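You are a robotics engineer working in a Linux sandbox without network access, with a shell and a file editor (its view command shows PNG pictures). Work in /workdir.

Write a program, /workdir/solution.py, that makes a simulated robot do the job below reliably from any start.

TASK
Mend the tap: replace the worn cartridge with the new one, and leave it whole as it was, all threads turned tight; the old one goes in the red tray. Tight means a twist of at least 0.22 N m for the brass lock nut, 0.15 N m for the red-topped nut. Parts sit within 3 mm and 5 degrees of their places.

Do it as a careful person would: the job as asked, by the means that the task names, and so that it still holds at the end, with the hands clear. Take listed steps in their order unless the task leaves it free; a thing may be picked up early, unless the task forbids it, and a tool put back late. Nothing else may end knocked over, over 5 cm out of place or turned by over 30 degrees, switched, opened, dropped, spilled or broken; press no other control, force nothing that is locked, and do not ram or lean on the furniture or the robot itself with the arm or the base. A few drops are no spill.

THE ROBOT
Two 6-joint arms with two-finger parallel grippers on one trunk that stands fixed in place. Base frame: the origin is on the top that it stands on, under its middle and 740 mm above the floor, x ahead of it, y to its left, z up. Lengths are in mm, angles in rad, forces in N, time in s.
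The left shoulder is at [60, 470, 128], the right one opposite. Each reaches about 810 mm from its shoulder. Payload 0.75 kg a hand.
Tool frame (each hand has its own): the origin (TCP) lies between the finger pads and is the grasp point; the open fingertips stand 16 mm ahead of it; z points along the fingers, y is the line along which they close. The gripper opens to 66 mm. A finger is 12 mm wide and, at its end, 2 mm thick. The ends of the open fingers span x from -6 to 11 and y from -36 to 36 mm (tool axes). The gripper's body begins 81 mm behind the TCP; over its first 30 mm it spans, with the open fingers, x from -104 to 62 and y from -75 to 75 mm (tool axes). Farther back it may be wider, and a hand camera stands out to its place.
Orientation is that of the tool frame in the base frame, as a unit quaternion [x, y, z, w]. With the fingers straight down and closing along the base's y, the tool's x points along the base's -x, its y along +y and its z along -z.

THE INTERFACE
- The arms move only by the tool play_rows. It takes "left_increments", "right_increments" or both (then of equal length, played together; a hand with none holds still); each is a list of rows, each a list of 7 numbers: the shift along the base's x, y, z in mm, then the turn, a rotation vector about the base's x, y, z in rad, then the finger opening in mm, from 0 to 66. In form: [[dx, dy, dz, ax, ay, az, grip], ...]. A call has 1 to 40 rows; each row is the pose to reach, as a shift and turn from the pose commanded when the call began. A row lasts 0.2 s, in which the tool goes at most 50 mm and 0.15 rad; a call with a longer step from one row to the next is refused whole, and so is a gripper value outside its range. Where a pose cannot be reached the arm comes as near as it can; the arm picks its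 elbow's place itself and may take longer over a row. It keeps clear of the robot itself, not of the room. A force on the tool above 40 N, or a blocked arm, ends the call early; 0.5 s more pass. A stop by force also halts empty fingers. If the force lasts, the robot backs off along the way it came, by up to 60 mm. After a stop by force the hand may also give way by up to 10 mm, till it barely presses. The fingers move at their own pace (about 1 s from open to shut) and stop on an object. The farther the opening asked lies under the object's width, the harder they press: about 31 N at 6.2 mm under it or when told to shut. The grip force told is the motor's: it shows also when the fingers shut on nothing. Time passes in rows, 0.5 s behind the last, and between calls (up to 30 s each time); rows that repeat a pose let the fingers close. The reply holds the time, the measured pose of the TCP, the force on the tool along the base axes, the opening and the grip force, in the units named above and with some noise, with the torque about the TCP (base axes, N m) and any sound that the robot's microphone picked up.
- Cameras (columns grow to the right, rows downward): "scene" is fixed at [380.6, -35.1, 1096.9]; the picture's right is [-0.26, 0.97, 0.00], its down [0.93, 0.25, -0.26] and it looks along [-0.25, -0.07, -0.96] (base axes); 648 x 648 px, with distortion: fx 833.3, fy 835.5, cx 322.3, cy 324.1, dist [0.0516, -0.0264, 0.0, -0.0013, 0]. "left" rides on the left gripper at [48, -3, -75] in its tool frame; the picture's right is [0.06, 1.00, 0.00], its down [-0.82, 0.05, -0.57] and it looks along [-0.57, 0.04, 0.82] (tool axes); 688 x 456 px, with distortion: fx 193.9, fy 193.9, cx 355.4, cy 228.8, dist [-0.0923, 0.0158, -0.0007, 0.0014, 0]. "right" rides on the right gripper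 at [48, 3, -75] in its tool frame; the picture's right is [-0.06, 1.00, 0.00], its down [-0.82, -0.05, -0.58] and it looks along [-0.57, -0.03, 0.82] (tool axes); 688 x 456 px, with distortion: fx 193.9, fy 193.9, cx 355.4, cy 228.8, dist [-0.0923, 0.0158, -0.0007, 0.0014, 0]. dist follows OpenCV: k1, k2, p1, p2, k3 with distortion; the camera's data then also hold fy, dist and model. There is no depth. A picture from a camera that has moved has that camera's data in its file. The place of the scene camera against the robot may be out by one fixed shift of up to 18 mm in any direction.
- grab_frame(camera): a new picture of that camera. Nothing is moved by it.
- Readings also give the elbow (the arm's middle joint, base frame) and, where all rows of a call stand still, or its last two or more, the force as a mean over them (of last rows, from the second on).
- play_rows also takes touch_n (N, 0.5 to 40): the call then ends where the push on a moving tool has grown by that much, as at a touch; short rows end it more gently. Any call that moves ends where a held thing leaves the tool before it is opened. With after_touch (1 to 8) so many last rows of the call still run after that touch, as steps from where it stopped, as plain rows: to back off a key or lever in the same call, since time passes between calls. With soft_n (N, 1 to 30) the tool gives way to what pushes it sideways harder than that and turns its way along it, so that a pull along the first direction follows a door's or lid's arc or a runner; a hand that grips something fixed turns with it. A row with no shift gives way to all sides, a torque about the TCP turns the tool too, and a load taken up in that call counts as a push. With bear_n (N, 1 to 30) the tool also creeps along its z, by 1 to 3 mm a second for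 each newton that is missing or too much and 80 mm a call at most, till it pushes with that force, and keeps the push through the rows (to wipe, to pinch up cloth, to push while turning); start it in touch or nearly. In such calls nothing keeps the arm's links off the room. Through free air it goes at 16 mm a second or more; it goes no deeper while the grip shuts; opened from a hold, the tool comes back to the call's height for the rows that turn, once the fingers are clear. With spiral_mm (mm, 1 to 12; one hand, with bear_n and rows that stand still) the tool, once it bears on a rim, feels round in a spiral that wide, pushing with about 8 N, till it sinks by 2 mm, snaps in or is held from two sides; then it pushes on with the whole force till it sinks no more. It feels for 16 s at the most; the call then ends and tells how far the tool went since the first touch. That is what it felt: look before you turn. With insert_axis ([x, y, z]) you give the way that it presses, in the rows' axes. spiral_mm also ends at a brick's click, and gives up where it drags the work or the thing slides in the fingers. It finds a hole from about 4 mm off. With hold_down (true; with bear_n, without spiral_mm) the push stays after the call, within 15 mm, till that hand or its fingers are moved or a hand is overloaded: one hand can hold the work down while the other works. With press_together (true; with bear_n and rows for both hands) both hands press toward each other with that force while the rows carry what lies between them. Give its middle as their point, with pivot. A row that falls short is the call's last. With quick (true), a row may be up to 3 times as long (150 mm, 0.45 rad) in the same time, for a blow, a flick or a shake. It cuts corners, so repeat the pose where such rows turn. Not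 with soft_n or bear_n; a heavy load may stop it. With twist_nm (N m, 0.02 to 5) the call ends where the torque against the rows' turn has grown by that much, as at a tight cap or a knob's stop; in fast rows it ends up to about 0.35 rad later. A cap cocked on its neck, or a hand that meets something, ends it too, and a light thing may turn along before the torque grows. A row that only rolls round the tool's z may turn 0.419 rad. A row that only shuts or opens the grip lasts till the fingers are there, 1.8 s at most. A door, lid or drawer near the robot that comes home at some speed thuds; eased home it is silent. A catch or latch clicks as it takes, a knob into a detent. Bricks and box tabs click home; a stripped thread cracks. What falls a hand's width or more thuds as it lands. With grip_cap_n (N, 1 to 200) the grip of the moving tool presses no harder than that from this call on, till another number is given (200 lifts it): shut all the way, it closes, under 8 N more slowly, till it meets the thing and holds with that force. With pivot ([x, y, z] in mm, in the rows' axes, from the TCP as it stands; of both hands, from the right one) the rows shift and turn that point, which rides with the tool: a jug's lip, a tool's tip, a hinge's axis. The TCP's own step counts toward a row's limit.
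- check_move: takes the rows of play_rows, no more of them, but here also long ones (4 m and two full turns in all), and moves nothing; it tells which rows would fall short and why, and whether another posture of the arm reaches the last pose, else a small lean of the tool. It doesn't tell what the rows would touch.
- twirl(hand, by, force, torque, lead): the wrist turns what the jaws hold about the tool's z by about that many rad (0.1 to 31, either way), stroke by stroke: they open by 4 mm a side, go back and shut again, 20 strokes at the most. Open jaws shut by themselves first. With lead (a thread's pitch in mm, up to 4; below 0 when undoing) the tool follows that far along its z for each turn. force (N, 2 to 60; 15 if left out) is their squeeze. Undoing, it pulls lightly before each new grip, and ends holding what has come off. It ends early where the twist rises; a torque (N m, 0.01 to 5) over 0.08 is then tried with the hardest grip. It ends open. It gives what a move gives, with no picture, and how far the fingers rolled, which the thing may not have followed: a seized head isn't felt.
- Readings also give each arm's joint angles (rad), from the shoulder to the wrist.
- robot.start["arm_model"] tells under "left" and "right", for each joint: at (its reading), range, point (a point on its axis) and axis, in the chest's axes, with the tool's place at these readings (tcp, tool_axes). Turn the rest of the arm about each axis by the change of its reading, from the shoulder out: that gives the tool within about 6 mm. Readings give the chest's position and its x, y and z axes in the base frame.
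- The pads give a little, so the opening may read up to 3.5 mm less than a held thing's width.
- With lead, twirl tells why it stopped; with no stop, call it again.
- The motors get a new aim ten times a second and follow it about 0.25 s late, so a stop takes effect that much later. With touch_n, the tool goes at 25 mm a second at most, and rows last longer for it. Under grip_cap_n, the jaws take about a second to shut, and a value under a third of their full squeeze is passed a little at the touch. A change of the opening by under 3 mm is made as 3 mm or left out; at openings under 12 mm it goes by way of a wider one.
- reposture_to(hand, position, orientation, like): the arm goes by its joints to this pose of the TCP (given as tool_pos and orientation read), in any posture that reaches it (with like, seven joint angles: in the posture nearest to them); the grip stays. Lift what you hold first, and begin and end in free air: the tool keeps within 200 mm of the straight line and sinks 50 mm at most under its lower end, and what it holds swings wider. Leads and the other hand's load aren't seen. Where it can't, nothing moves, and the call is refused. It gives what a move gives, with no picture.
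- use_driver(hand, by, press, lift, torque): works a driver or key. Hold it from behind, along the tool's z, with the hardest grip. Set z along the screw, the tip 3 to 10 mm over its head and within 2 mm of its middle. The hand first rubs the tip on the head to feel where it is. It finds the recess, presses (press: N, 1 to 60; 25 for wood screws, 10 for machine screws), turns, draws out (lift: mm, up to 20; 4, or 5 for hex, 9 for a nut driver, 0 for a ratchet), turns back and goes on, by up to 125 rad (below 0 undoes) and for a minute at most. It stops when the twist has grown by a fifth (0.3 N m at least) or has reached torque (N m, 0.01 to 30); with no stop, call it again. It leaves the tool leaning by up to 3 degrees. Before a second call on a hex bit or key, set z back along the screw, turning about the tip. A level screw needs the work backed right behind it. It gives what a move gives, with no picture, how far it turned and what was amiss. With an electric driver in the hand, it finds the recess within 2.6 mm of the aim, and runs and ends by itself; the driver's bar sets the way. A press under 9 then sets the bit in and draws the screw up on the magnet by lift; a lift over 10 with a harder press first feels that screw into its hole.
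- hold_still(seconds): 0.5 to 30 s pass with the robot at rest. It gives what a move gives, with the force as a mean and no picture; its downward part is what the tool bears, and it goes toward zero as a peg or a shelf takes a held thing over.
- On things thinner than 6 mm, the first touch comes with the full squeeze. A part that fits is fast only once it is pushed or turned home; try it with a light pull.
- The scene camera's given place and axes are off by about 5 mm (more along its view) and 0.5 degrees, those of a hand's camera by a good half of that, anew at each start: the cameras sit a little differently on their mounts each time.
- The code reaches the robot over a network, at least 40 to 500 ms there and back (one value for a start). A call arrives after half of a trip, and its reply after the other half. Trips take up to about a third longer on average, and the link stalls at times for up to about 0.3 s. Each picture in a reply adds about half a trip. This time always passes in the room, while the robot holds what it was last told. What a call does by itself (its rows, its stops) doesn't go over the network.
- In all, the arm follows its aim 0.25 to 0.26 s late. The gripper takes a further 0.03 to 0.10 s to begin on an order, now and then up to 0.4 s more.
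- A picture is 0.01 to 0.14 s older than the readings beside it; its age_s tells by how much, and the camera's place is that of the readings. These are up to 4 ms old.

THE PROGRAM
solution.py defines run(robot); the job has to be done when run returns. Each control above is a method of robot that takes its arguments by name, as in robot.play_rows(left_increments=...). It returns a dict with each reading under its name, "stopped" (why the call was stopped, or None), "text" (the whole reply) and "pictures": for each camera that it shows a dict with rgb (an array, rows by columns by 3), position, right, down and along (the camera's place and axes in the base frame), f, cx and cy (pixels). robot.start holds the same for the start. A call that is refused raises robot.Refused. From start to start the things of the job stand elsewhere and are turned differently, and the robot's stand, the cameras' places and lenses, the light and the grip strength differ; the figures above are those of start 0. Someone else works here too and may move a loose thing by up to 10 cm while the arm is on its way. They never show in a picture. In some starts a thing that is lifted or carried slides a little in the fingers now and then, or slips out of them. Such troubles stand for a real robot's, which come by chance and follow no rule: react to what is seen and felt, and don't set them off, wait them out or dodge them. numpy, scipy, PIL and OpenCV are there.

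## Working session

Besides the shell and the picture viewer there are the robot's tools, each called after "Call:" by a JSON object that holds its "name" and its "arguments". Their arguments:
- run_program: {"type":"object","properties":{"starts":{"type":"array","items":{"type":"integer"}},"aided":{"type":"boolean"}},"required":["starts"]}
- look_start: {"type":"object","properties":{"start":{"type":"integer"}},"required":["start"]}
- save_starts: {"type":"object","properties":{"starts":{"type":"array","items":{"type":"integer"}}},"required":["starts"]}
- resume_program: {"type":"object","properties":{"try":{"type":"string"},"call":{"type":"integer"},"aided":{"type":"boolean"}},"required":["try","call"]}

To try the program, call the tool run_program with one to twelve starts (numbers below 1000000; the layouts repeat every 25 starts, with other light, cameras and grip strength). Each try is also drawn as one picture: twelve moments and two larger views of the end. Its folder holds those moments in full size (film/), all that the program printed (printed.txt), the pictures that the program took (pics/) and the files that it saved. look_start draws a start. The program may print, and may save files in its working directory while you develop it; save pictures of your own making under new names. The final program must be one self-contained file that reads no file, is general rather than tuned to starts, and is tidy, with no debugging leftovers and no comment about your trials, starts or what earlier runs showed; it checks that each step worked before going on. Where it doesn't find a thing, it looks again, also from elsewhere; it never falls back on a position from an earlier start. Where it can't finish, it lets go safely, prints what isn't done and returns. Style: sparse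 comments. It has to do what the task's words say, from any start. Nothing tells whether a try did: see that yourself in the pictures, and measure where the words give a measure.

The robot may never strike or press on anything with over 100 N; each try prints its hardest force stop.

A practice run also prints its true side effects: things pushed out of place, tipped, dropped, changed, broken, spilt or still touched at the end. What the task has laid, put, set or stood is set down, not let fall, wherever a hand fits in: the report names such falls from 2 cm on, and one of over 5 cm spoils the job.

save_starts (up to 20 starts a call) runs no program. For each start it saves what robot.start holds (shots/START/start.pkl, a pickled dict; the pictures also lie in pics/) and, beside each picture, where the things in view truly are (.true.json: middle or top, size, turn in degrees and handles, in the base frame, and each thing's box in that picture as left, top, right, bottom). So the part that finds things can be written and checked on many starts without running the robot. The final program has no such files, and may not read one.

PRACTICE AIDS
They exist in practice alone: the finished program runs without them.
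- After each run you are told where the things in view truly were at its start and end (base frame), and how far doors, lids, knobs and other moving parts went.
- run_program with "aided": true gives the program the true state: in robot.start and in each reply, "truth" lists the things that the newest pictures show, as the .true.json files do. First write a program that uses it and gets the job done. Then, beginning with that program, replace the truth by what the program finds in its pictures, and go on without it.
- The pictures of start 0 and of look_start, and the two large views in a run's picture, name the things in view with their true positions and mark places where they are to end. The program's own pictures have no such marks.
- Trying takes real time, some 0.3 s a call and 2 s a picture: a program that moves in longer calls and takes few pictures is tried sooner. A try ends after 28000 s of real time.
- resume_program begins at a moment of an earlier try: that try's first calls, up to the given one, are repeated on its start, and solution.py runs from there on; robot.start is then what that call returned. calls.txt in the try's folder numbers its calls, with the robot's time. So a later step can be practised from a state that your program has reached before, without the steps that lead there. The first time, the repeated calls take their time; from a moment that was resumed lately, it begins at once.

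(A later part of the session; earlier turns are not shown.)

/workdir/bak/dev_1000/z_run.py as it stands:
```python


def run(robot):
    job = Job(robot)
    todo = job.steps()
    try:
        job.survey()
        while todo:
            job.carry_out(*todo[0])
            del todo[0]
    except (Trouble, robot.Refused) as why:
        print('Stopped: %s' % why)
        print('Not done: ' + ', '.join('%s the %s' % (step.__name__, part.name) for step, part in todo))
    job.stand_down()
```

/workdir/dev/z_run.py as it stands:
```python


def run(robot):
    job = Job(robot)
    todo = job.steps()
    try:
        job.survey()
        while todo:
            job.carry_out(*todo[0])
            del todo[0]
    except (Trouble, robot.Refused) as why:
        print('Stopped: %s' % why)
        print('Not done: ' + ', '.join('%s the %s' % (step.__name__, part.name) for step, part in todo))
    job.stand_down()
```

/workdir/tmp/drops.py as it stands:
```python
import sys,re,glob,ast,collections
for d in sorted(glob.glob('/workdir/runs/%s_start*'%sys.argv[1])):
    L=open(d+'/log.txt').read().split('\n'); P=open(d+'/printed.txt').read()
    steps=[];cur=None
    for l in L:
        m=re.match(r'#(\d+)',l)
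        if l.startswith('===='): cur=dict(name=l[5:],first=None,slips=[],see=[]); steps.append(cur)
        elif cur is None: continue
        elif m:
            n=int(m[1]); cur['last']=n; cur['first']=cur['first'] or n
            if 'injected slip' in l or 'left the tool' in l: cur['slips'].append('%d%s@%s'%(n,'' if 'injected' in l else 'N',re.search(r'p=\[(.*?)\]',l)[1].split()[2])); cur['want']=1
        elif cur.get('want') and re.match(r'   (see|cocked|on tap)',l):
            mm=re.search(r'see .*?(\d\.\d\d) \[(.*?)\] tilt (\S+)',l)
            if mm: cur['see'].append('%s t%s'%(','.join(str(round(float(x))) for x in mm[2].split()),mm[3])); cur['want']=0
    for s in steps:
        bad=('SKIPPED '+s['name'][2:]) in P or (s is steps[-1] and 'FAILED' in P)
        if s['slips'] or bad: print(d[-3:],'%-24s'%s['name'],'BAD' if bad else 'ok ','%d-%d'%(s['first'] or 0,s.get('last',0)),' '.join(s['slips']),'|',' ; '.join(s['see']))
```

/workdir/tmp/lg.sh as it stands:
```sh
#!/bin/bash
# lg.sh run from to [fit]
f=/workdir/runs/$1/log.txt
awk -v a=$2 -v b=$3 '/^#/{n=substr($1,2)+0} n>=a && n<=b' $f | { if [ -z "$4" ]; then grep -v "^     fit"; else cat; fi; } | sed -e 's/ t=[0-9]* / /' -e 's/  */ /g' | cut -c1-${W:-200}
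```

```bash
cd /workdir; python3 tmp/drops.py 056 | grep -E "t3.14|t1.57|t0.82" | cut -c1-150; W=400 tmp/lg.sh 056_start250 435 441 | cut -c1-330; W=400 tmp/lg.sh 056_start250 179 186 | cut -c1-330;
```

```text
250 0 strip red-topped nut   ok  42-167 86@197.4 | -181,-242,0 t1.57
250 1 strip cross handle     ok  168-221 180@202.8 | 43,-191,0 t3.14
250 6 fit lock nut           ok  424-655 436@202.5 | -173,-104,0 t3.14
251 0 strip red-topped nut   ok  42-199 89@201.9 | -163,-367,0 t3.14
251 7 fit dome cover         ok  584-718 593@204.4 | 160,-373,0 t3.14
251 8 fit cross handle       ok  719-799 730@217.7 | -152,-117,0 t3.14
254 2 strip dome cover       ok  137-196 149@215.7 | 56,-339,0 t1.57
254 6 fit lock nut           ok  384-586 394@203.7 | -91,-172,0 t3.14
254 7 fit dome cover         ok  587-718 596@203.2 | 43,-270,0 t3.14
255 6 fit lock nut           ok  358-544 369@205.6 | -184,9,0 t1.57
257 6 fit lock nut           ok  362-529 370@203.8 | -205,-116,0 t3.14
257 9 fit red-topped nut     ok  618-769 625@209.3 | -58,-101,0 t1.57
259 0 strip red-topped nut   BAD 42-307 88@201.3 | -246,-408,0 t1.57
261 1 strip cross handle     ok  102-180 114@204.7 | 170,-134,0 t0.82
261 5 fit new cartridge      ok  321-443 332@157.2 | -13,-309,0 t1.57
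#435 r move<travel<put_on p=[-179.6 -71.1 202.2] tilt=[0.3 0.1] yaw=0.10 open=45.8 gf=33 F=[-0.8 -1. -5.9] Mz=-0.05 dev=[ -6 -12 -13 3 4 -3] 
 INJECT lock nut call<send<move<travel<put_on from [-180. -71. 202.] row 1
#436 r move<travel<put_on p=[-71.9 -51.5 202.5] tilt=[0.1 0. ] yaw=0.07 open=0.0 gf=26 F=[ 0.4 -9.3 -4.6] Mz=-0.09 dev=[ -1 5 -10 0 1 -4] injected slip 
#437 r slack<release<recover p=[-72.1 -51.3 202.7] tilt=[0. 0.] yaw=0.07 open=0.0 gf=26 F=[ 0. -1.4 -1.3] Mz=-0.08 dev=[ 1 -3 0 -2 -1 3] 
#438 r fingers<release<recover p=[-71.7 -51.6 202.8] tilt=[ 0.1 -0.1] yaw=0.07 open=61.9 gf=0 F=[ 0. -2.7 -1.4] Mz=-0.05 dev=[ 1 -3 1 0 -3 3] 
#439 r move<rise<recover p=[-71.7 -51.6 202.9] tilt=[ 0.1 -0.1] yaw=0.07 open=61.9 gf=0 F=[0.2 0.7 0. ] Mz=0.07 dev=[ 1 -2 1 0 -2 3] 
#440 r move<travel<look_from p=[ 0.3 -0.2 203.4] tilt=[-0.1 -0.1] yaw=-0.01 open=65.9 gf=0 F=[ -1.8 -10.8 -4.6] Mz=-0.13 dev=[-4 6 -8 1 -1 -6] 
#441 r move<travel<look_from p=[ -0.8 1.6 195.9] tilt=[ 0.2 -0. ] yaw=-0.00 open=65.9 gf=0 F=[0.8 1.8 4.2] Mz=0.06 dev=[ 3 5 13 0 -4 -1] 
#179 r move<take_off<fetch p=[ 0.5 0.3 201.7] tilt=[-0.1 -0. ] yaw=-0.78 open=33.2 gf=33 F=[ 0.4 -0.8 -6.4] Mz=0.10 dev=[ 6 -12 -15 -3 7 6] 
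 INJECT cross handle call<send<move<travel<approach from [ 0. 0. 202.] row 8
#180 r move<travel<approach p=[ -40.5 -151. 202.8] tilt=[0. 0.2] yaw=-0.41 open=0.0 gf=24 F=[0.4 7.1 1.6] Mz=-0.03 dev=[ 1 -9 4 -1 -1 -1] injected slip ['heard: thud']
#181 r slack<release<recover p=[ -40.5 -151.1 202.8] tilt=[0. 0.2] yaw=-0.41 open=0.0 gf=24 F=[ 0.8 0.6 -0.2] Mz=-0.10 dev=[ 0 -2 -1 0 0 0] 
#182 r fingers<release<recover p=[ -40.9 -151.1 202.9] tilt=[-0.1 0.2] yaw=-0.40 open=49.4 gf=0 F=[0.6 1.2 0.2] Mz=0.11 dev=[ 0 -2 -2 -2 0 6] 
#183 r move<rise<recover p=[ -40.9 -151.1 202.9] tilt=[-0.1 0.2] yaw=-0.40 open=49.4 gf=0 F=[1.3 1.4 0.5] Mz=0.11 dev=[ 2 -2 0 -1 0 6] 
#184 r move<travel<look_from p=[ -40.9 -151.3 212.1] tilt=[0. 0.1] yaw=-0.40 open=49.4 gf=0 F=[ 0.8 -4.8 -4.9] Mz=0.06 dev=[ 5 0 -10 -1 2 4] 
#185 r move<travel<look_from p=[ 0.2 -0.6 211.6] tilt=[ 0.1 -0.5] yaw=-0.01 open=65.9 gf=0 F=[ -2.3 -10.6 -5.2] Mz=-0.14 dev=[-6 4 -7 1 -3 -6] 
#186 LOOK strip cross handle look_from<recover<carry_out [('new cartr', [116.0, -299.0, 44.0], 72.0, 0), ('cross han', [157.0, -240.0, 14.0], 18.0, 180), ('brass loc', [115.0, -50.0, 95.0], 90.0, 0), ('gold dome', [115.0, -50.0, 99.0], 90.0, 0), ('worn cart', [115.0, -50.0, 120.0], 90.0, 0), ('red tray', [112.0, 124.0, 15.0], 96
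 on tap cross handle [ 0.6 -0.2 123.2] yaw 0.40 share 0.22 like 0.72
 perched cross handle 0.36
```

```bash
cd /workdir; printf 'def run(robot):\n    robot.hold_still(seconds=0.5)\n' > solution.py; grep -rl "dropped" runs/*/printed.txt 2>/dev/null | head; W=220 tmp/lg.sh 056_start250 724 764 | grep -v "lower<" | cut -c1-170
```

```text
#724 r settle<move<close_in p=[ -74.4 -156.7 52.4] tilt=[0.1 0.2] yaw=1.80 open=48.9 gf=0 F=[ 0.8 7.6 -1.1] Mz=0.09 dev=[ 4 -8 6 1 1 3] 
#727 r fingers<grip<pick p=[ -73.7 -157.4 27.4] tilt=[ 0.2 -0.2] yaw=1.80 open=33.2 gf=33 F=[-1.2 1.6 5.5] Mz=-0.07 dev=[ -7 7 7 4 -5 -11] 
#728 r move<travel<put_on p=[ -73.3 -157.6 216.2] tilt=[-0.2 -0.1] yaw=1.81 open=33.2 gf=33 F=[ 0.6 -0.3 -6.3] Mz=0.12 dev=[ 0 -11 -9 -1 -1 6] 
 INJECT cross handle call<send<move<travel<put_on from [ -73. -158. 216.] row 2
#729 r move<travel<put_on p=[-39.8 -88.6 215.4] tilt=[-0.1 -0.2] yaw=1.35 open=0.0 gf=25 F=[-0.5 -7.8 -4.6] Mz=0.12 dev=[-1 4 -9 0 1 6] injected slip ['heard: thud']
#730 r slack<release<recover p=[-39.7 -88.2 215.4] tilt=[-0.1 -0.2] yaw=1.35 open=0.0 gf=25 F=[ 0.1 0. -0.4] Mz=0.08 dev=[ 0 -4 0 0 0 -1] 
#731 r fingers<release<recover p=[-39.5 -88.2 215.5] tilt=[-0. -0.3] yaw=1.35 open=48.5 gf=0 F=[ 0. 0.3 -0.7] Mz=-0.05 dev=[ 0 -5 2 1 -2 -2] 
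#732 r move<rise<recover p=[-39.4 -88.2 215.6] tilt=[-0. -0.3] yaw=1.35 open=48.5 gf=0 F=[-0.4 -0.9 -1.4] Mz=-0.02 dev=[-1 -3 0 0 -1 -1] 
#733 r move<travel<look_from p=[ 0.6 -0.7 214.7] tilt=[-0.2 0.1] yaw=-0.01 open=65.5 gf=0 F=[-1.6 -8.7 -3.8] Mz=0.12 dev=[ -3 8 -12 -2 3 8] 
#734 r move<travel<look_from p=[ 0.7 -0.1 212.3] tilt=[-0.1 -0. ] yaw=-0.02 open=65.5 gf=0 F=[1.2 1.6 4. ] Mz=0.11 dev=[ 7 7 8 -2 -2 2] 
#735 LOOK fit cross handle look_from<recover<carry_out [('new cartr', [115.0, -51.0, 120.0], 41.0, 0), ('cross han', [45.0, -225.0, 14.0], 9.0, 0), ('brass loc', [115.0, 
 on tap cross handle [ -0.5 -0.8 128.1] yaw 0.11 share 0.30 like 0.51
 perched cross handle 0.36
#736 r move<travel<look_from p=[-39.3 -87.2 213.9] tilt=[-0.1 0.4] yaw=-0.01 open=65.5 gf=0 F=[1.1 9.4 3.5] Mz=0.12 dev=[ 5 -10 10 -2 -1 5] 
#737 r move<travel<look_from p=[-39.2 -88.4 199.3] tilt=[ 0. -0.1] yaw=-0.00 open=65.5 gf=0 F=[0.4 1.8 3.7] Mz=-0.13 dev=[ 4 6 6 0 -1 -4] 
#738 LOOK fit cross handle look_from<recover<carry_out [('new cartr', [115.0, -51.0, 120.0], 41.0, 0), ('cross han', [45.0, -225.0, 14.0], 9.0, 0), ('gold dome', [115.0, 
 see cross handle 0.84 [ -70.3 -175.1 -0. ] tilt 0.00 turn 1.73
#739 r move<travel<close_in p=[ -70.1 -174.5 200.2] tilt=[-0. 0.2] yaw=0.94 open=49.6 gf=0 F=[-0.5 6.9 2.9] Mz=-0.11 dev=[ 3 -9 8 1 2 -5] 
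#740 r move<travel<close_in p=[ -72.1 -175.8 121.2] tilt=[-0. -0.] yaw=0.94 open=49.6 gf=0 F=[1.4 1.3 4. ] Mz=0.08 dev=[2 6 6 0 0 2] 
#741 LOOK fit cross handle close_in<pick<fetch [('new cartr', [115.0, -51.0, 120.0], 41.0, 0), ('cross han', [45.0, -225.0, 14.0], 9.0, 0), ('gold dome', [115.0, -50.0, 9
 see cross handle 0.81 [ -69.2 -174.3 -0. ] tilt 0.00 turn 1.72
#742 r move<close_in<pick p=[ -70.1 -174.4 51.3] tilt=[0.2 0.1] yaw=0.94 open=49.6 gf=0 F=[-1.1 1.4 3.4] Mz=-0.05 dev=[-8 5 6 2 1 -6] 
#745 r fingers<grip<pick p=[ -68.4 -175.3 26.3] tilt=[ 0. -0.4] yaw=0.93 open=33.2 gf=33 F=[-0.8 2. 4.9] Mz=0.07 dev=[-2 2 7 -2 -4 8] 
#746 r move<travel<put_on p=[ -68.9 -177. 215.8] tilt=[-0.2 0.1] yaw=0.93 open=33.2 gf=33 F=[-0.3 -2.1 -6.3] Mz=0.06 dev=[ -2 -5 -11 -3 -1 4] 
#747 r move<travel<put_on p=[ 1.9 -0.4 212.8] tilt=[-0.2 -0.1] yaw=-0.79 open=33.2 gf=33 F=[ -1.7 -11.8 -5.8] Mz=0.12 dev=[ -1 7 -13 -1 3 9] 
#748 LOOK fit cross handle put_on<fit<first_lost [('new cartr', [115.0, -51.0, 120.0], 41.0, 0), ('cross han', [116.0, -50.0, 200.0], -90.0, 1), ('brass loc', [115.0, -50
#761 r slack<release<fit p=[ 1.5 -0.3 150.7] tilt=[-0. 0.7] yaw=-0.78 open=33.2 gf=33 F=[-0.9 0.7 0.1] Mz=-0.07 dev=[ 0 -2 -1 0 0 0] 
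#762 r fingers<release<fit p=[ 1.4 -0.2 150.9] tilt=[-0.1 0.8] yaw=-0.78 open=49.1 gf=0 F=[-0.6 0.8 -0.6] Mz=-0.07 dev=[ 0 -2 -1 -2 0 -2] 
#763 r move<fit<first_lost p=[ 1.8 -0.8 191.2] tilt=[0.1 0.7] yaw=-0.79 open=49.1 gf=0 F=[ 0. -0.7 -5.6] Mz=0.08 dev=[ 0 -12 -12 1 2 2] 
#764 LOOK fit cross handle fit<first_lost<carry_out [('new cartr', [115.0, -51.0, 120.0], 41.0, 0), ('cross han', [115.0, -50.0, 138.0], -90.0, 0), ('gold dome', [115.0, 
 on tap cross handle [ 0.3 0.1 124.1] yaw 0.00 share 0.76 like 1.01
==== 9 fit red-topped nut
```

Call:
{"name": "resume_program", "arguments": {"try": "056_start250", "call": 186}}

```text
start 250: the program ran to its end; ended at 327 s after 1 calls; force stops 0; side effects: none; picture: runs/057_start250/film.png
truly, at the start (base frame, mm): new cartridge middle [116.0, -299.0, 44.0], turned 72.0 degrees; cross handle middle [115.0, -50.0, 138.0], turned 90.0 degrees; gold dome cover middle [115.0, -50.0, 99.0], turned 90.0 degrees; red-topped nut top [-135.0, -50.0, 0.0], turned 90.0 degrees; scrap tray top [112.0, 124.0, 4.0], turned 96.0 degrees
truly, at the end (base frame, mm): new cartridge middle [116.0, -299.0, 44.0], turned 72.0 degrees; cross handle middle [157.0, -240.0, 14.0], turned 18.0 degrees; brass lock nut middle [115.0, -50.0, 95.0], turned 90.0 degrees; gold dome cover middle [115.0, -50.0, 99.0], turned 90.0 degrees; red-topped nut top [-135.0, -50.0, 0.0], turned 90.0 degrees; worn cartridge middle [115.0, -50.0, 120.0], turned 90.0 degrees; scrap tray top [112.0, 124.0, 4.0], turned 96.0 degrees; red tray middle [112.0, 124.0, 15.0], turned 96.0 degrees; tap leaflet middle [-228.0, -187.0, 133.0], turned 95.0 degrees
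```

Call:
{"name": "resume_program", "arguments": {"try": "056_start250", "call": 221}}

```text
start 250: the program ran to its end; ended at 395 s after 1 calls; force stops 0; side effects: none; picture: runs/058_start250/film.png
truly, at the start (base frame, mm): new cartridge middle [116.0, -299.0, 44.0], turned 72.0 degrees; cross handle middle [115.0, -50.0, 138.0], turned 90.0 degrees; gold dome cover middle [115.0, -50.0, 99.0], turned 90.0 degrees; red-topped nut top [-135.0, -50.0, 0.0], turned 90.0 degrees; scrap tray top [112.0, 124.0, 4.0], turned 96.0 degrees
truly, at the end (base frame, mm): new cartridge middle [116.0, -299.0, 44.0], turned 72.0 degrees; cross handle middle [40.0, -208.0, 14.0], turned 149.0 degrees; brass lock nut middle [115.0, -50.0, 95.0], turned 90.0 degrees; gold dome cover middle [115.0, -50.0, 99.0], turned 90.0 degrees; red-topped nut top [-135.0, -50.0, 0.0], turned 90.0 degrees; worn cartridge middle [115.0, -50.0, 120.0], turned 90.0 degrees; scrap tray top [112.0, 124.0, 4.0], turned 96.0 degrees; tap leaflet middle [-228.0, -187.0, 133.0], turned 95.0 degrees; red tray middle [112.0, 124.0, 15.0], turned 96.0 degrees
```

```bash
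cd /workdir; ls; ls dev; cat mk.sh final.sh; wc -l dev/p*.py dev/z_run.py; cat dev/p7_job.py
```

```text
bak
dev
dev_explore
final.sh
mk.sh
pics
runs
shots
solution.py
start0
tmp
e1.py
e10.py
e11.py
e12.py
e13.py
e14.py
e15.py
e16.py
e17.py
e18.py
e2.py
e20.py
e21.py
e22.py
e23.py
e24.py
e25.py
e3.py
e4.py
e5.py
e6.py
e7.py
e8.py
e9.py
p0_const.py
p1_kin.py
p2_cam.py
p3_edges.py
p3b_shapes.py
p3c_search.py
p4_arm.py
p5_parts.py
p6_bench.py
p7_job.py
x_common.py
x_harness.py
z_run.py
#!/bin/bash
cd /workdir; cat dev/p[0-9]*.py dev/x_harness.py "${1:-dev/e20.py}" > solution.py; python3 -c "import ast;ast.parse(open('solution.py').read())"
#!/bin/bash
cd /workdir; cat dev/p[0-9]*.py dev/z_run.py | grep -v "^ *log(" > solution.py; python3 -c "import ast;ast.parse(open('solution.py').read())"; wc -l solution.py
   35 dev/p0_const.py
   73 dev/p1_kin.py
   62 dev/p2_cam.py
   69 dev/p3_edges.py
  110 dev/p3b_shapes.py
   54 dev/p3c_search.py
  262 dev/p4_arm.py
  133 dev/p5_parts.py
  320 dev/p6_bench.py
  451 dev/p7_job.py
   14 dev/z_run.py
 1583 total


class Job(Bench):
    """The handling of the parts. A held part's pose is kept in the frame of the hand at yaw 0."""

    def grip(self, arm, part, tilt=0.0):
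        arm.fingers(0)
        part.lean, part.swing = tilt, part.turn - arm.yaw()
        if not part.rest.widths[0] < arm.opening < part.rest.widths[1]:
            raise Mishap('the fingers did not close on the %s' % part.name)
        arm.holds, arm.gap = part, arm.opening
        foot, R = part.rest.pose(rz(-arm.yaw()) @ (part.at - arm.place()) * [1, 0, 1], part.swing)
        part.held = ry(-tilt) @ foot, ry(-tilt) @ R

    def see_in_hand(self, arm, view, part):
        """Measures how the part sits between the fingers; False if it isn't seen there."""
        pose, (e, E) = view.pose, arm.eye()
        view.pose = down(0) @ e, down(0) @ E
        spread, best = [3, 1, 2, 2e-3, 2e-3, 0.05 if part.period else 1e-3], 0.45
        foot, R = part.held
        for shift in [(0, 0, 0)] + [(x, 0, z) for z in (-5, 0, -10) for x in (0, 5, -5)]:
            p, Q, share = fit_shape(view, part.shape, foot + shift, R, spread, (6, 4, 2.5, 1.5))
            if share > best:
                best, part.held = share, (p, Q)
            if best > 0.6:
                break
        view.pose = pose
        return best > 0.45

    def holding_at(self, part, spot, yaw):
        """The tool's place that has the held part resting on spot."""
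        (foot, R), turned = part.held, rz(yaw) @ ry(part.lean)
        return spot - np.r_[turned[:2] @ (foot + part.rest.middle * R[:, 2]), (part.body() @ turned[2]).min()]

    def grip_yaws(self, part):
        """The yaws at which the fingers close across a lying part or on its ends, or between the handle's knobs; None for any."""
        if part.rest.period == 2 * np.pi:
            return part.turn + np.pi / 2 * np.arange(-6, 7, 1 if part in (self.red, self.dome, self.lock) else 2)
        return part.turn + part.period * (np.arange(-6, 6) + 0.5) if part.period else None

    def turns_over(self, part, yaw, tilt):
        return tilt == part.rest.stroke[0] and (part.rest.tilt == np.pi or part.rest.tilt > 0 and abs(wrap(yaw - part.turn)) < 0.1)

    def merit(self, arm, part, yaw, tilt):
        """A grip counts by its clearance, by turning the part over, and by being unlike those that failed."""
        R = down(yaw, tilt)
        alike = sum((R[:, 1] @ Q[:, 1] * (R[:, 2] @ Q[:, 2])) ** 6 for Q in part.failed_grips())
        return (min(self.leeway(arm, part, part.at, part.turn, yaw, tilt), 9) + 8 * self.turns_over(part, yaw, tilt)
                - abs(yaw - arm.ahead()) - 2 * abs(tilt) - 7 * alike)

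    def grip_place(self, part, yaw, tilt):
        if tilt or part.rest.tilt:
            return part.rest.gripped_from(part.at, part.turn, yaw, tilt)
        return part.at + part.hang * UP

    def grasp(self, arm, part):
        """The yaw and tilt of the hand for taking a part from the table.

        The hand leans to turn a toppled part over, or where it has no room to come straight down.
        """
        part.turn = wrap(part.turn)
        options, p = self.grip_yaws(part), part.at + part.hang * UP
        plain = part.rest is part.upright and not part.failed_grips()
        gap = self.yaws(arm, p, part.opening, options, part)[1].max() if plain else -np.inf
        if gap < 0:
            options = arm.ahead() + np.arange(-11, 12) / 4 if options is None else options
            score, yaw, tilt = max((self.merit(arm, part, yaw, tilt), yaw, tilt)
                                   for yaw in options for tilt in np.arange(-2, 3) * part.rest.stroke[0] / 2)
            if score > max(gap, -30):
                return yaw, tilt
            if gap < -30:
                raise Trouble('the hand cannot get at the %s' % part.name)
        wish = arm.ahead() + (part.turn - part.home_turn if part in (self.handle, self.dome) else 0)
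        return self.best_yaw(arm, p, part.opening, wish, self.grip_yaws(part), part), 0.0

    def close_in(self, arm, part, yaw, tilt):
        """Brings the open fingers round a part and returns their yaw; None if a close look calls for another grasp."""
        p, rest, turn = self.grip_place(part, yaw, tilt), part.rest, part.turn
        if tilt:
            high, back = self.way_in(arm, p, yaw, tilt)
            self.travel(arm, high, yaw, part.opening)
            arm.move(high, down(yaw, tilt))
            arm.move(back, down(yaw, tilt), 120)
        else:
            self.travel(arm, np.r_[p[:2], 122], yaw, part.opening)
        view = [arm.look()]
        if not (self.see(view, part, part.at, 20) or self.see(view, part, part.at, 150)):
            raise Mishap('the %s is not where it was' % part.name)
        yaw += part.turn - turn
        expected, p = p, self.grip_place(part, yaw, tilt)
        if part.rest is not rest or abs(part.turn - turn) > 0.2 or np.linalg.norm(p - expected) > 7:
            if tilt:
                self.rise(arm)
            return None
        arm.move(np.r_[p[:2], max(part.at[2] + part.rest.top + 24, p[2] + 16)], down(yaw, tilt), tol=1.2, grip=part.opening)
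        if not arm.lower(p, down(yaw, tilt), 7 if part.rest.tilt else 18):
            if not part.rest.tilt or arm.place()[2] - p[2] > 5 + part.rest.height / 2:
                raise Mishap('the fingers met something over the %s' % part.name)
            arm.slack()
        return yaw

    def pick(self, arm, part):
        """Takes a part from the table; False if it lies otherwise than thought."""
        at, (planned, tilt) = part.at, self.grasp(arm, part)
        try:
            yaw = self.close_in(arm, part, planned, tilt)
            if yaw is None:
                return False
            self.grip(arm, part, tilt)
        except Mishap:
            part.missed.append((at, down(planned, tilt)))
            raise
        if self.turns_over(part, yaw, tilt):
            part.lean, part.swing = part.rest.stroke[1], 0.0
            part.rest = part.toppled[0] if part.rest.tilt == np.pi else part.upright
        if not part.ready():
            self.rise(arm)
        return True

    def take_off(self, arm, part):
        """Takes a part off the tap and lifts it clear."""
        z = part.at[2] + part.hang
        self.travel(arm, min(z + 25, 192) * UP, self.best_yaw(arm, z * UP, part.opening), part.opening)
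        untouched = part.held is None
        if self.see_on_tap(arm.look(), part, part.at[2]) and untouched:
            part.axis = np.r_[np.clip(part.at[:2], -2.5, 2.5), 0]
        part.at = part.axis + (z - part.hang) * UP
        yaw = self.best_yaw(arm, z * UP, part.opening, options=self.grip_yaws(part))
        arm.move(part.axis + arm.place()[2] * UP, down(yaw), tol=1.2)
        if not arm.lower(part.axis + z * UP, down(yaw), 9):
            raise Mishap('the fingers met something over the %s' % part.name)
        self.grip(arm, part)
        if part.thread and untouched or not self.comes_loose(arm, part):
            if not part.thread:
                raise Mishap('the %s did not come loose' % part.name)
            self.unscrew(arm, part)
        arm.move(part.axis + (part.clear + part.hang + 12) * UP, down(arm.yaw()), 60, free=False)
        part.on_tap, part.at = False, None

    def comes_loose(self, arm, part):
        start, R = arm.tool()
        for rise in (8,) if part.thread else (8, 16):
            arm.play(arm.line(start + rise * UP, R, 25))
            risen = arm.place()[2] - start[2]
            if risen > rise - 3.5 or risen > rise / 2 and arm.force[2] > -8:
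                return True
        return False

    def regrip(self, arm, part, yaw):
        """Lets go of a nut on its thread and takes it again at another yaw."""
        arm.release(part.opening - 2)
        arm.roll(yaw - arm.yaw(), free=True)
        arm.settle(part.axis + (part.seat + part.hang + 0.5) * UP, down(yaw), 1.3)
        self.grip(arm, part)

    def unscrew(self, arm, part):
        low, high = self.arc(arm, arm.place(), part.opening)
        turned = 0.0
        for _ in range(80):
            before = arm.yaw()
            arm.roll(max(high - before, 0.05))
            turned += arm.yaw() - before
            if turned > part.thread.run + 2:
                hang = arm.place()[2] - part.seat - part.thread.rise
                if self.comes_loose(arm, part):
                    part.held = -hang * UP, np.eye(3)
                    return
            if turned > 2.5 * part.thread.run:
                break
            self.regrip(arm, part, low)
        raise Trouble('the %s does not come off its thread' % part.name)

    def screw_on(self, arm, part):
        """Runs a nut down in long strokes, then draws it tight in short steps.

        The twist is the wrist's torque less that of free running. A hand that strays has begun to slip round the nut.
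        """
        thread = part.thread
        low, high = self.arc(arm, arm.place(), part.opening)
        turned, idle, twists, strayed = 0.0, [0.15], [0.0, 0.0], False
        arm.bear(arm.q, 4)
        for _ in range(150):
            if strayed or arm.yaw() - low < 0.1:
                self.regrip(arm, part, high)
                arm.bear(arm.q, 3)
            before = arm.yaw()
            if turned < thread.run - 1.2 and twists[-1] < 0.12:
                arm.roll(-min(before - low, thread.run - 1 - turned), twist_nm=0.25)
            else:
                step = np.clip((thread.aim + 0.04 - twists[-1]) / thread.stiffness, 0.04, 0.2)
                arm.send([arm.aim + np.r_[0, 0, 0, 0, 0, SIDE[arm.hand] * step]], rest=1)
            turned += before - arm.yaw()
            twists.append(arm.torque[2] - np.median(idle))
            if twists[-1] < 0.08:
                idle.append(arm.torque[2])
            strayed = np.linalg.norm((arm.place() - part.axis)[:2]) > 3.2
            second, first = sorted(twists)[-2:]
            tight = (first + second) / 2 > thread.tight + 0.04
            if second >= thread.aim or tight and strayed or turned > 1.6 * thread.run or sum(np.array(twists) > thread.tight) > 8:
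                break
        arm.release(part.opening)
        log('   tight', part.name, 'turned %.2f idle %.2f' % (turned, np.median(idle)), np.round(twists[-9:], 2))
        if not tight or turned < 0.7 * thread.run:
            raise Mishap('the %s did not run down and come tight' % part.name)

    def press_home(self, arm, part):
        """Pushes the dome down with the fingertips until it snaps in."""
        top = part.seat + part.shape.height + 19
        arm.move(part.axis + (top + 7) * UP, speed=60)
        arm.fingers(31)
        p, R = part.axis + (top + 7) * UP, down(arm.yaw())
        arm.settle(p, R, 1.0)
        arm.lower(p - 16 * UP, R, 4, False)
        q, snapped = arm.q, False
        for force in (14, 19, 23, 27, 31):
            arm.bear(q, force)
            snapped = 'snap' in arm.reply['text'] or 'click' in arm.reply['text']
            if snapped or arm.reply['stopped']:
                break
        arm.slack()
        return snapped

    def put_on(self, arm, part):
        """Brings the held part down into its place on the tap."""
        rest = part.seat + (part.thread.rise if part.thread else 0)
        wish = part.home_turn - heading(part.held[1]) if part in (self.handle, self.dome) else arm.ahead()
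        options = wish + part.period * np.arange(-4, 5) if part.period else None
        yaw = self.best_yaw(arm, (part.seat + part.hang) * UP, part.opening, wish, options)
        clear = max(part.entry + 24, part.clear + 12)
        self.travel(arm, self.holding_at(part, part.axis + clear * UP, yaw), yaw)
        for offset in ((0, 0), (0, 0), (2, 0), (-2, 0), (0, 2), (0, -2), (3, 3), (-3, -3), (3, -3), (-3, 3)):
            if not self.see_in_hand(arm, arm.look(), part):
                raise Mishap('the %s does not sit well in the fingers' % part.name)
            if part.period:
                yaw += wrap(part.home_turn - heading(part.held[1]) - yaw, part.period)
            p, R = self.holding_at(part, part.axis + np.r_[offset, 0], yaw), down(yaw)
            arm.settle(np.r_[p[:2], arm.place()[2]], R, 2)
            stages = [(part.entry + 20, 14, True), (part.entry + 2, 4.5, True),
                      (max(part.entry - 7, rest + 3), 4.5, False), (rest + 3, 10, False), (rest - 6, 4, False)]
            all(arm.lower(p + z * UP, R, step, steer) for z, step, steer in stages)
            if arm.place()[2] - p[2] < rest + 3:
                part.on_tap, part.at = True, part.seat * UP
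                return
            arm.move(np.r_[p[:2], max(p[2] + part.entry, arm.place()[2]) + 14], R, 40)
        raise Trouble('the %s does not go into its place' % part.name)

    def set_down(self, arm, part, spot, yaw):
        """Lowers the held part from just over a spot until it rests, lets go and checks it."""
        p, R = self.holding_at(part, spot, yaw), down(yaw, part.lean)
        if arm.lower(np.r_[p[:2], min(p[2] - 14, 10)], R, 4):
            raise Mishap('the %s met no support' % part.name)
        if arm.place()[2] - p[2] > 13:
            self.bare[np.linalg.norm(self.cells - spot, axis=2) < 40] = False
            raise Mishap('the %s came down on something' % part.name)
        arm.slack()
        part.at = self.grounded(spot + arm.place() - p)
        part.turn = yaw + (heading(part.held[1]) if part.ready() else part.swing)
        arm.release(part.opening)
        if part.lean:
            self.rise(arm)
        else:
            arm.move(np.r_[arm.place()[:2], 122], R, 120)
        if not self.see([arm.look()], part, part.at, 20):
            raise Mishap('the %s is not where it was set down' % part.name)

    def set_aside(self, arm, part, arms):
        """Stands the held part on a patch of table that the hand's last picture shows to be bare."""
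        for _ in range(5):
            spot = self.free_spot(part, arms)
            yaw = self.landing(arm, part, spot)[1]
            patch = np.linalg.norm(self.cells - spot, axis=2) < 29
            if arm.view.shows('table', self.cells[patch]).mean() < 0.93:
                self.see_in_hand(arm, self.look_from(arm, spot + rz(yaw) @ [55, 0, 175], yaw), part)
            if arm.view.shows('table', self.cells[patch]).mean() >= 0.93:
                self.approach(arm, self.holding_at(part, spot + 16 * UP, yaw), yaw, part.lean)
                return self.set_down(arm, part, spot, yaw)
            self.bare[patch] = False
            if part is not self.new and not self.new.on_tap:
                self.see([arm.view], self.new, spot, 200)
        raise Trouble('no room on the table for the %s' % part.name)

    def fetch(self, part, arms):
        """Has one of these arms take the part and returns it; else brings the part within their reach."""
        if part.at is None:
            self.search(lambda views: self.see(views, part), part.name)
        order = sorted(self.arms, key=lambda arm: (arm not in arms, arm is not self.main))
        able = [arm for arm in order if arm.ceiling(part.at) > (195 if part.on_tap else 140)]
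        if not able:
            raise Trouble('the %s is out of reach' % part.name)
        arm = able[0]
        if part.on_tap:
            self.take_off(arm, part)
        elif not self.pick(arm, part):
            return None
        if arm in arms and part.ready():
            return arm
        self.set_aside(arm, part, [arm, arms[0]] if part.ready() else [arm])
        return None

    def strip(self, part):
        if part.on_tap or part.rest is not part.upright:
            arm = self.fetch(part, [self.main])
            if arm:
                self.set_aside(arm, part, [arm])
        return part.rest is part.upright

    def gate(self, arm, part):
        """A place beside the tray, and a yaw, from which the held part can go in just over the rim."""
        end, columns = self.tray + (40 + part.hanging()) * UP, self.columns(arm)
        wish, best = self.best_yaw(arm, self.tray + part.hang * UP, part.opening), (np.inf,)
        for out in ring(1, 0, 16)[1]:
            start = end + 120 * out
            facing = wrap(np.arctan2(-out[1], -out[0]) - wish)
            yaw = wish + np.clip(facing - np.clip(facing, -1.2, 1.2), -0.8, 0.8)
            gap = min(clearance(p, yaw, part.width, columns, part) for p in np.linspace(start, end, 7))
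            cost = np.linalg.norm(start - arm.place()) + 30 * max(13 - gap, 0) + 150 * max(abs(facing) - 1.2, 0)
            if cost < best[0] and arm.ceiling(start) > 150 and arm.can_take(start, down(yaw)):
                best = cost, start, yaw, wish
        return best[1:] or (end, wish, wish)

    def in_tray(self, part):
        return part.at is not None and self.within_tray(part.at)

    def scrap(self, part):
        if self.in_tray(part):
            return True
        if not any(arm.ceiling(self.tray) > 130 for arm in self.arms):
            raise Trouble('the tray is out of reach')
        arm = self.fetch(part, [arm for arm in self.arms if arm.ceiling(self.tray) > 130])
        if not arm:
            return False
        for _ in range(3):
            expected = self.tray
            gate, facing, yaw = self.gate(arm, part)
            self.travel(arm, np.r_[gate[:2], min(150, arm.ceiling(gate))], facing)
            self.see_in_hand(arm, arm.look(), part)
            if not self.see_tray([arm.view]):
                self.search(self.see_tray, 'red tray')
            if arm.ceiling(self.tray) < 100:
                self.set_aside(arm, part, self.arms)
                return False
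            if np.linalg.norm(self.tray - expected) < 25:
                break
        self.travel(arm, gate, facing)
        arm.move(self.holding_at(part, self.tray + 40 * UP, yaw), down(yaw), 120)
        arm.move(self.holding_at(part, self.tray + 16 * UP, yaw), down(yaw), 120)
        self.set_down(arm, part, self.tray, yaw)
        if not arm.view.shows('red', ring(30, 0, 24)[0] + part.at).mean() > 0.4:
            self.search(self.see_tray, 'red tray')
        return self.in_tray(part)

    def fit(self, part):
        arms = [arm for arm in self.arms if arm is self.main or part is self.new and arm.ceiling(np.zeros(3)) > 195]
        arm = self.fetch(part, arms)
        if not arm:
            return False
        self.put_on(arm, part)
        if part.thread:
            self.screw_on(arm, part)
        else:
            arm.release(part.opening)
        snapped = part is self.dome and any(self.press_home(arm, part) for _ in range(2))
        arm.move(np.r_[arm.place()[:2], 192], speed=100)
        felt = snapped or part.thread or part is self.new
        if not self.see_on_tap(arm.look(), part, part.seat + 4) or part.at[2] > part.seat + (5 if felt else 2.4):
            raise Mishap('the %s does not sit in its place' % part.name)
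        return True

    def save_caught(self, arm, part):
        """Sets down a cartridge that the fingers have caught again by its neck or stem."""
        arm.slack()
        arm.fingers(0)
        if arm.opening < 4:
            return False
        arm.holds, arm.gap = part, arm.opening
        part.held = -np.interp(arm.opening, [7, 13, 21, 30], [100, 62, 50, 43]) * UP, np.eye(3)
        part.on_tap, part.at, part.rest, part.lean = False, None, part.upright, 0.0
        self.rise(arm)
        self.set_aside(arm, part, [arm])
        return True

    def save_perched(self, arm, part):
        """Lifts a part that has caught askew off the tap and sets it on the table."""
        yaw = self.best_yaw(arm, part.at + part.hang * UP, part.opening, options=part.turn + np.pi * np.arange(-2, 3))
        p = part.rest.gripped_from(part.at, part.turn, yaw, 0) + 2 * UP
        arm.move(np.r_[p[:2], min(max(p[2] + 40, 190), arm.ceiling(p))], down(yaw), grip=66, tol=1.2)
        if not arm.lower(p, down(yaw), 12):
            raise Mishap('the fingers met something over the %s' % part.name)
        self.grip(arm, part)
        if part.rest.tilt > 1.3:
            part.rest = part.toppled[0]
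        else:
            part.lean, part.rest = np.clip(-part.rest.tilt * np.cos(part.swing), -0.82, 0.66), part.upright
        part.at = None
        self.rise(arm)
        self.set_aside(arm, part, [arm])

    def recover(self, part, why):
        """Lets go after a mishap and finds the part again."""
        arm = self.busy
        if isinstance(why, Slipped) and part in (self.worn, self.new) and self.save_caught(arm, part):
            return
        if arm.holds and not part.on_tap:
            self.rise(arm)
            arm.look()
            return self.set_aside(arm, part, [arm])
        arm.release(part.opening)
        self.rise(arm)
        near, height = arm.place() * [1, 1, 0], 212 if part is self.handle else 195
        part.on_tap, part.at, part.rest = False, None, part.upright
        views = [self.look_from(arm, height * UP, arm.ahead(), 66)] if arm.ceiling(0 * UP) > height else []
        if views and self.see_on_tap(views[0], part, part.seat + 8):
            return
        if views and self.see_perched(views[0], part):
            return self.save_perched(arm, part)
        if not self.see(views + [self.look_from(arm, near + 200 * UP, arm.ahead(), 66)], part):
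            self.search(lambda views: self.see(views, part), part.name)

    def carry_out(self, step, part):
        mishap = None
        for _ in range(16):
            try:
                if mishap:
                    self.recover(part, mishap)
                    mishap = None
                if step(part):
                    return
            except Mishap as why:
                print(why)
                mishap = why
        raise Trouble('the %s could not be handled' % part.name)

    def steps(self):
        cover = [self.red, self.handle, self.dome, self.lock]
        return ([(self.strip, part) for part in cover] + [(self.scrap, self.worn)]
                + [(self.fit, part) for part in [self.new] + cover[::-1]])

    def stand_down(self):
        """Leaves the hand that worked last empty and clear of the tap."""
        arm = self.busy
        try:
            if arm and arm.holds and not arm.holds.on_tap:
                self.rise(arm)
                self.set_aside(arm, arm.holds, [arm])
            elif arm:
                arm.release(66)
                self.rise(arm)
            if arm:
                self.park(arm)
        except (Trouble, self.robot.Refused) as why:
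            print('The hand could not be put away: %s' % why)
```

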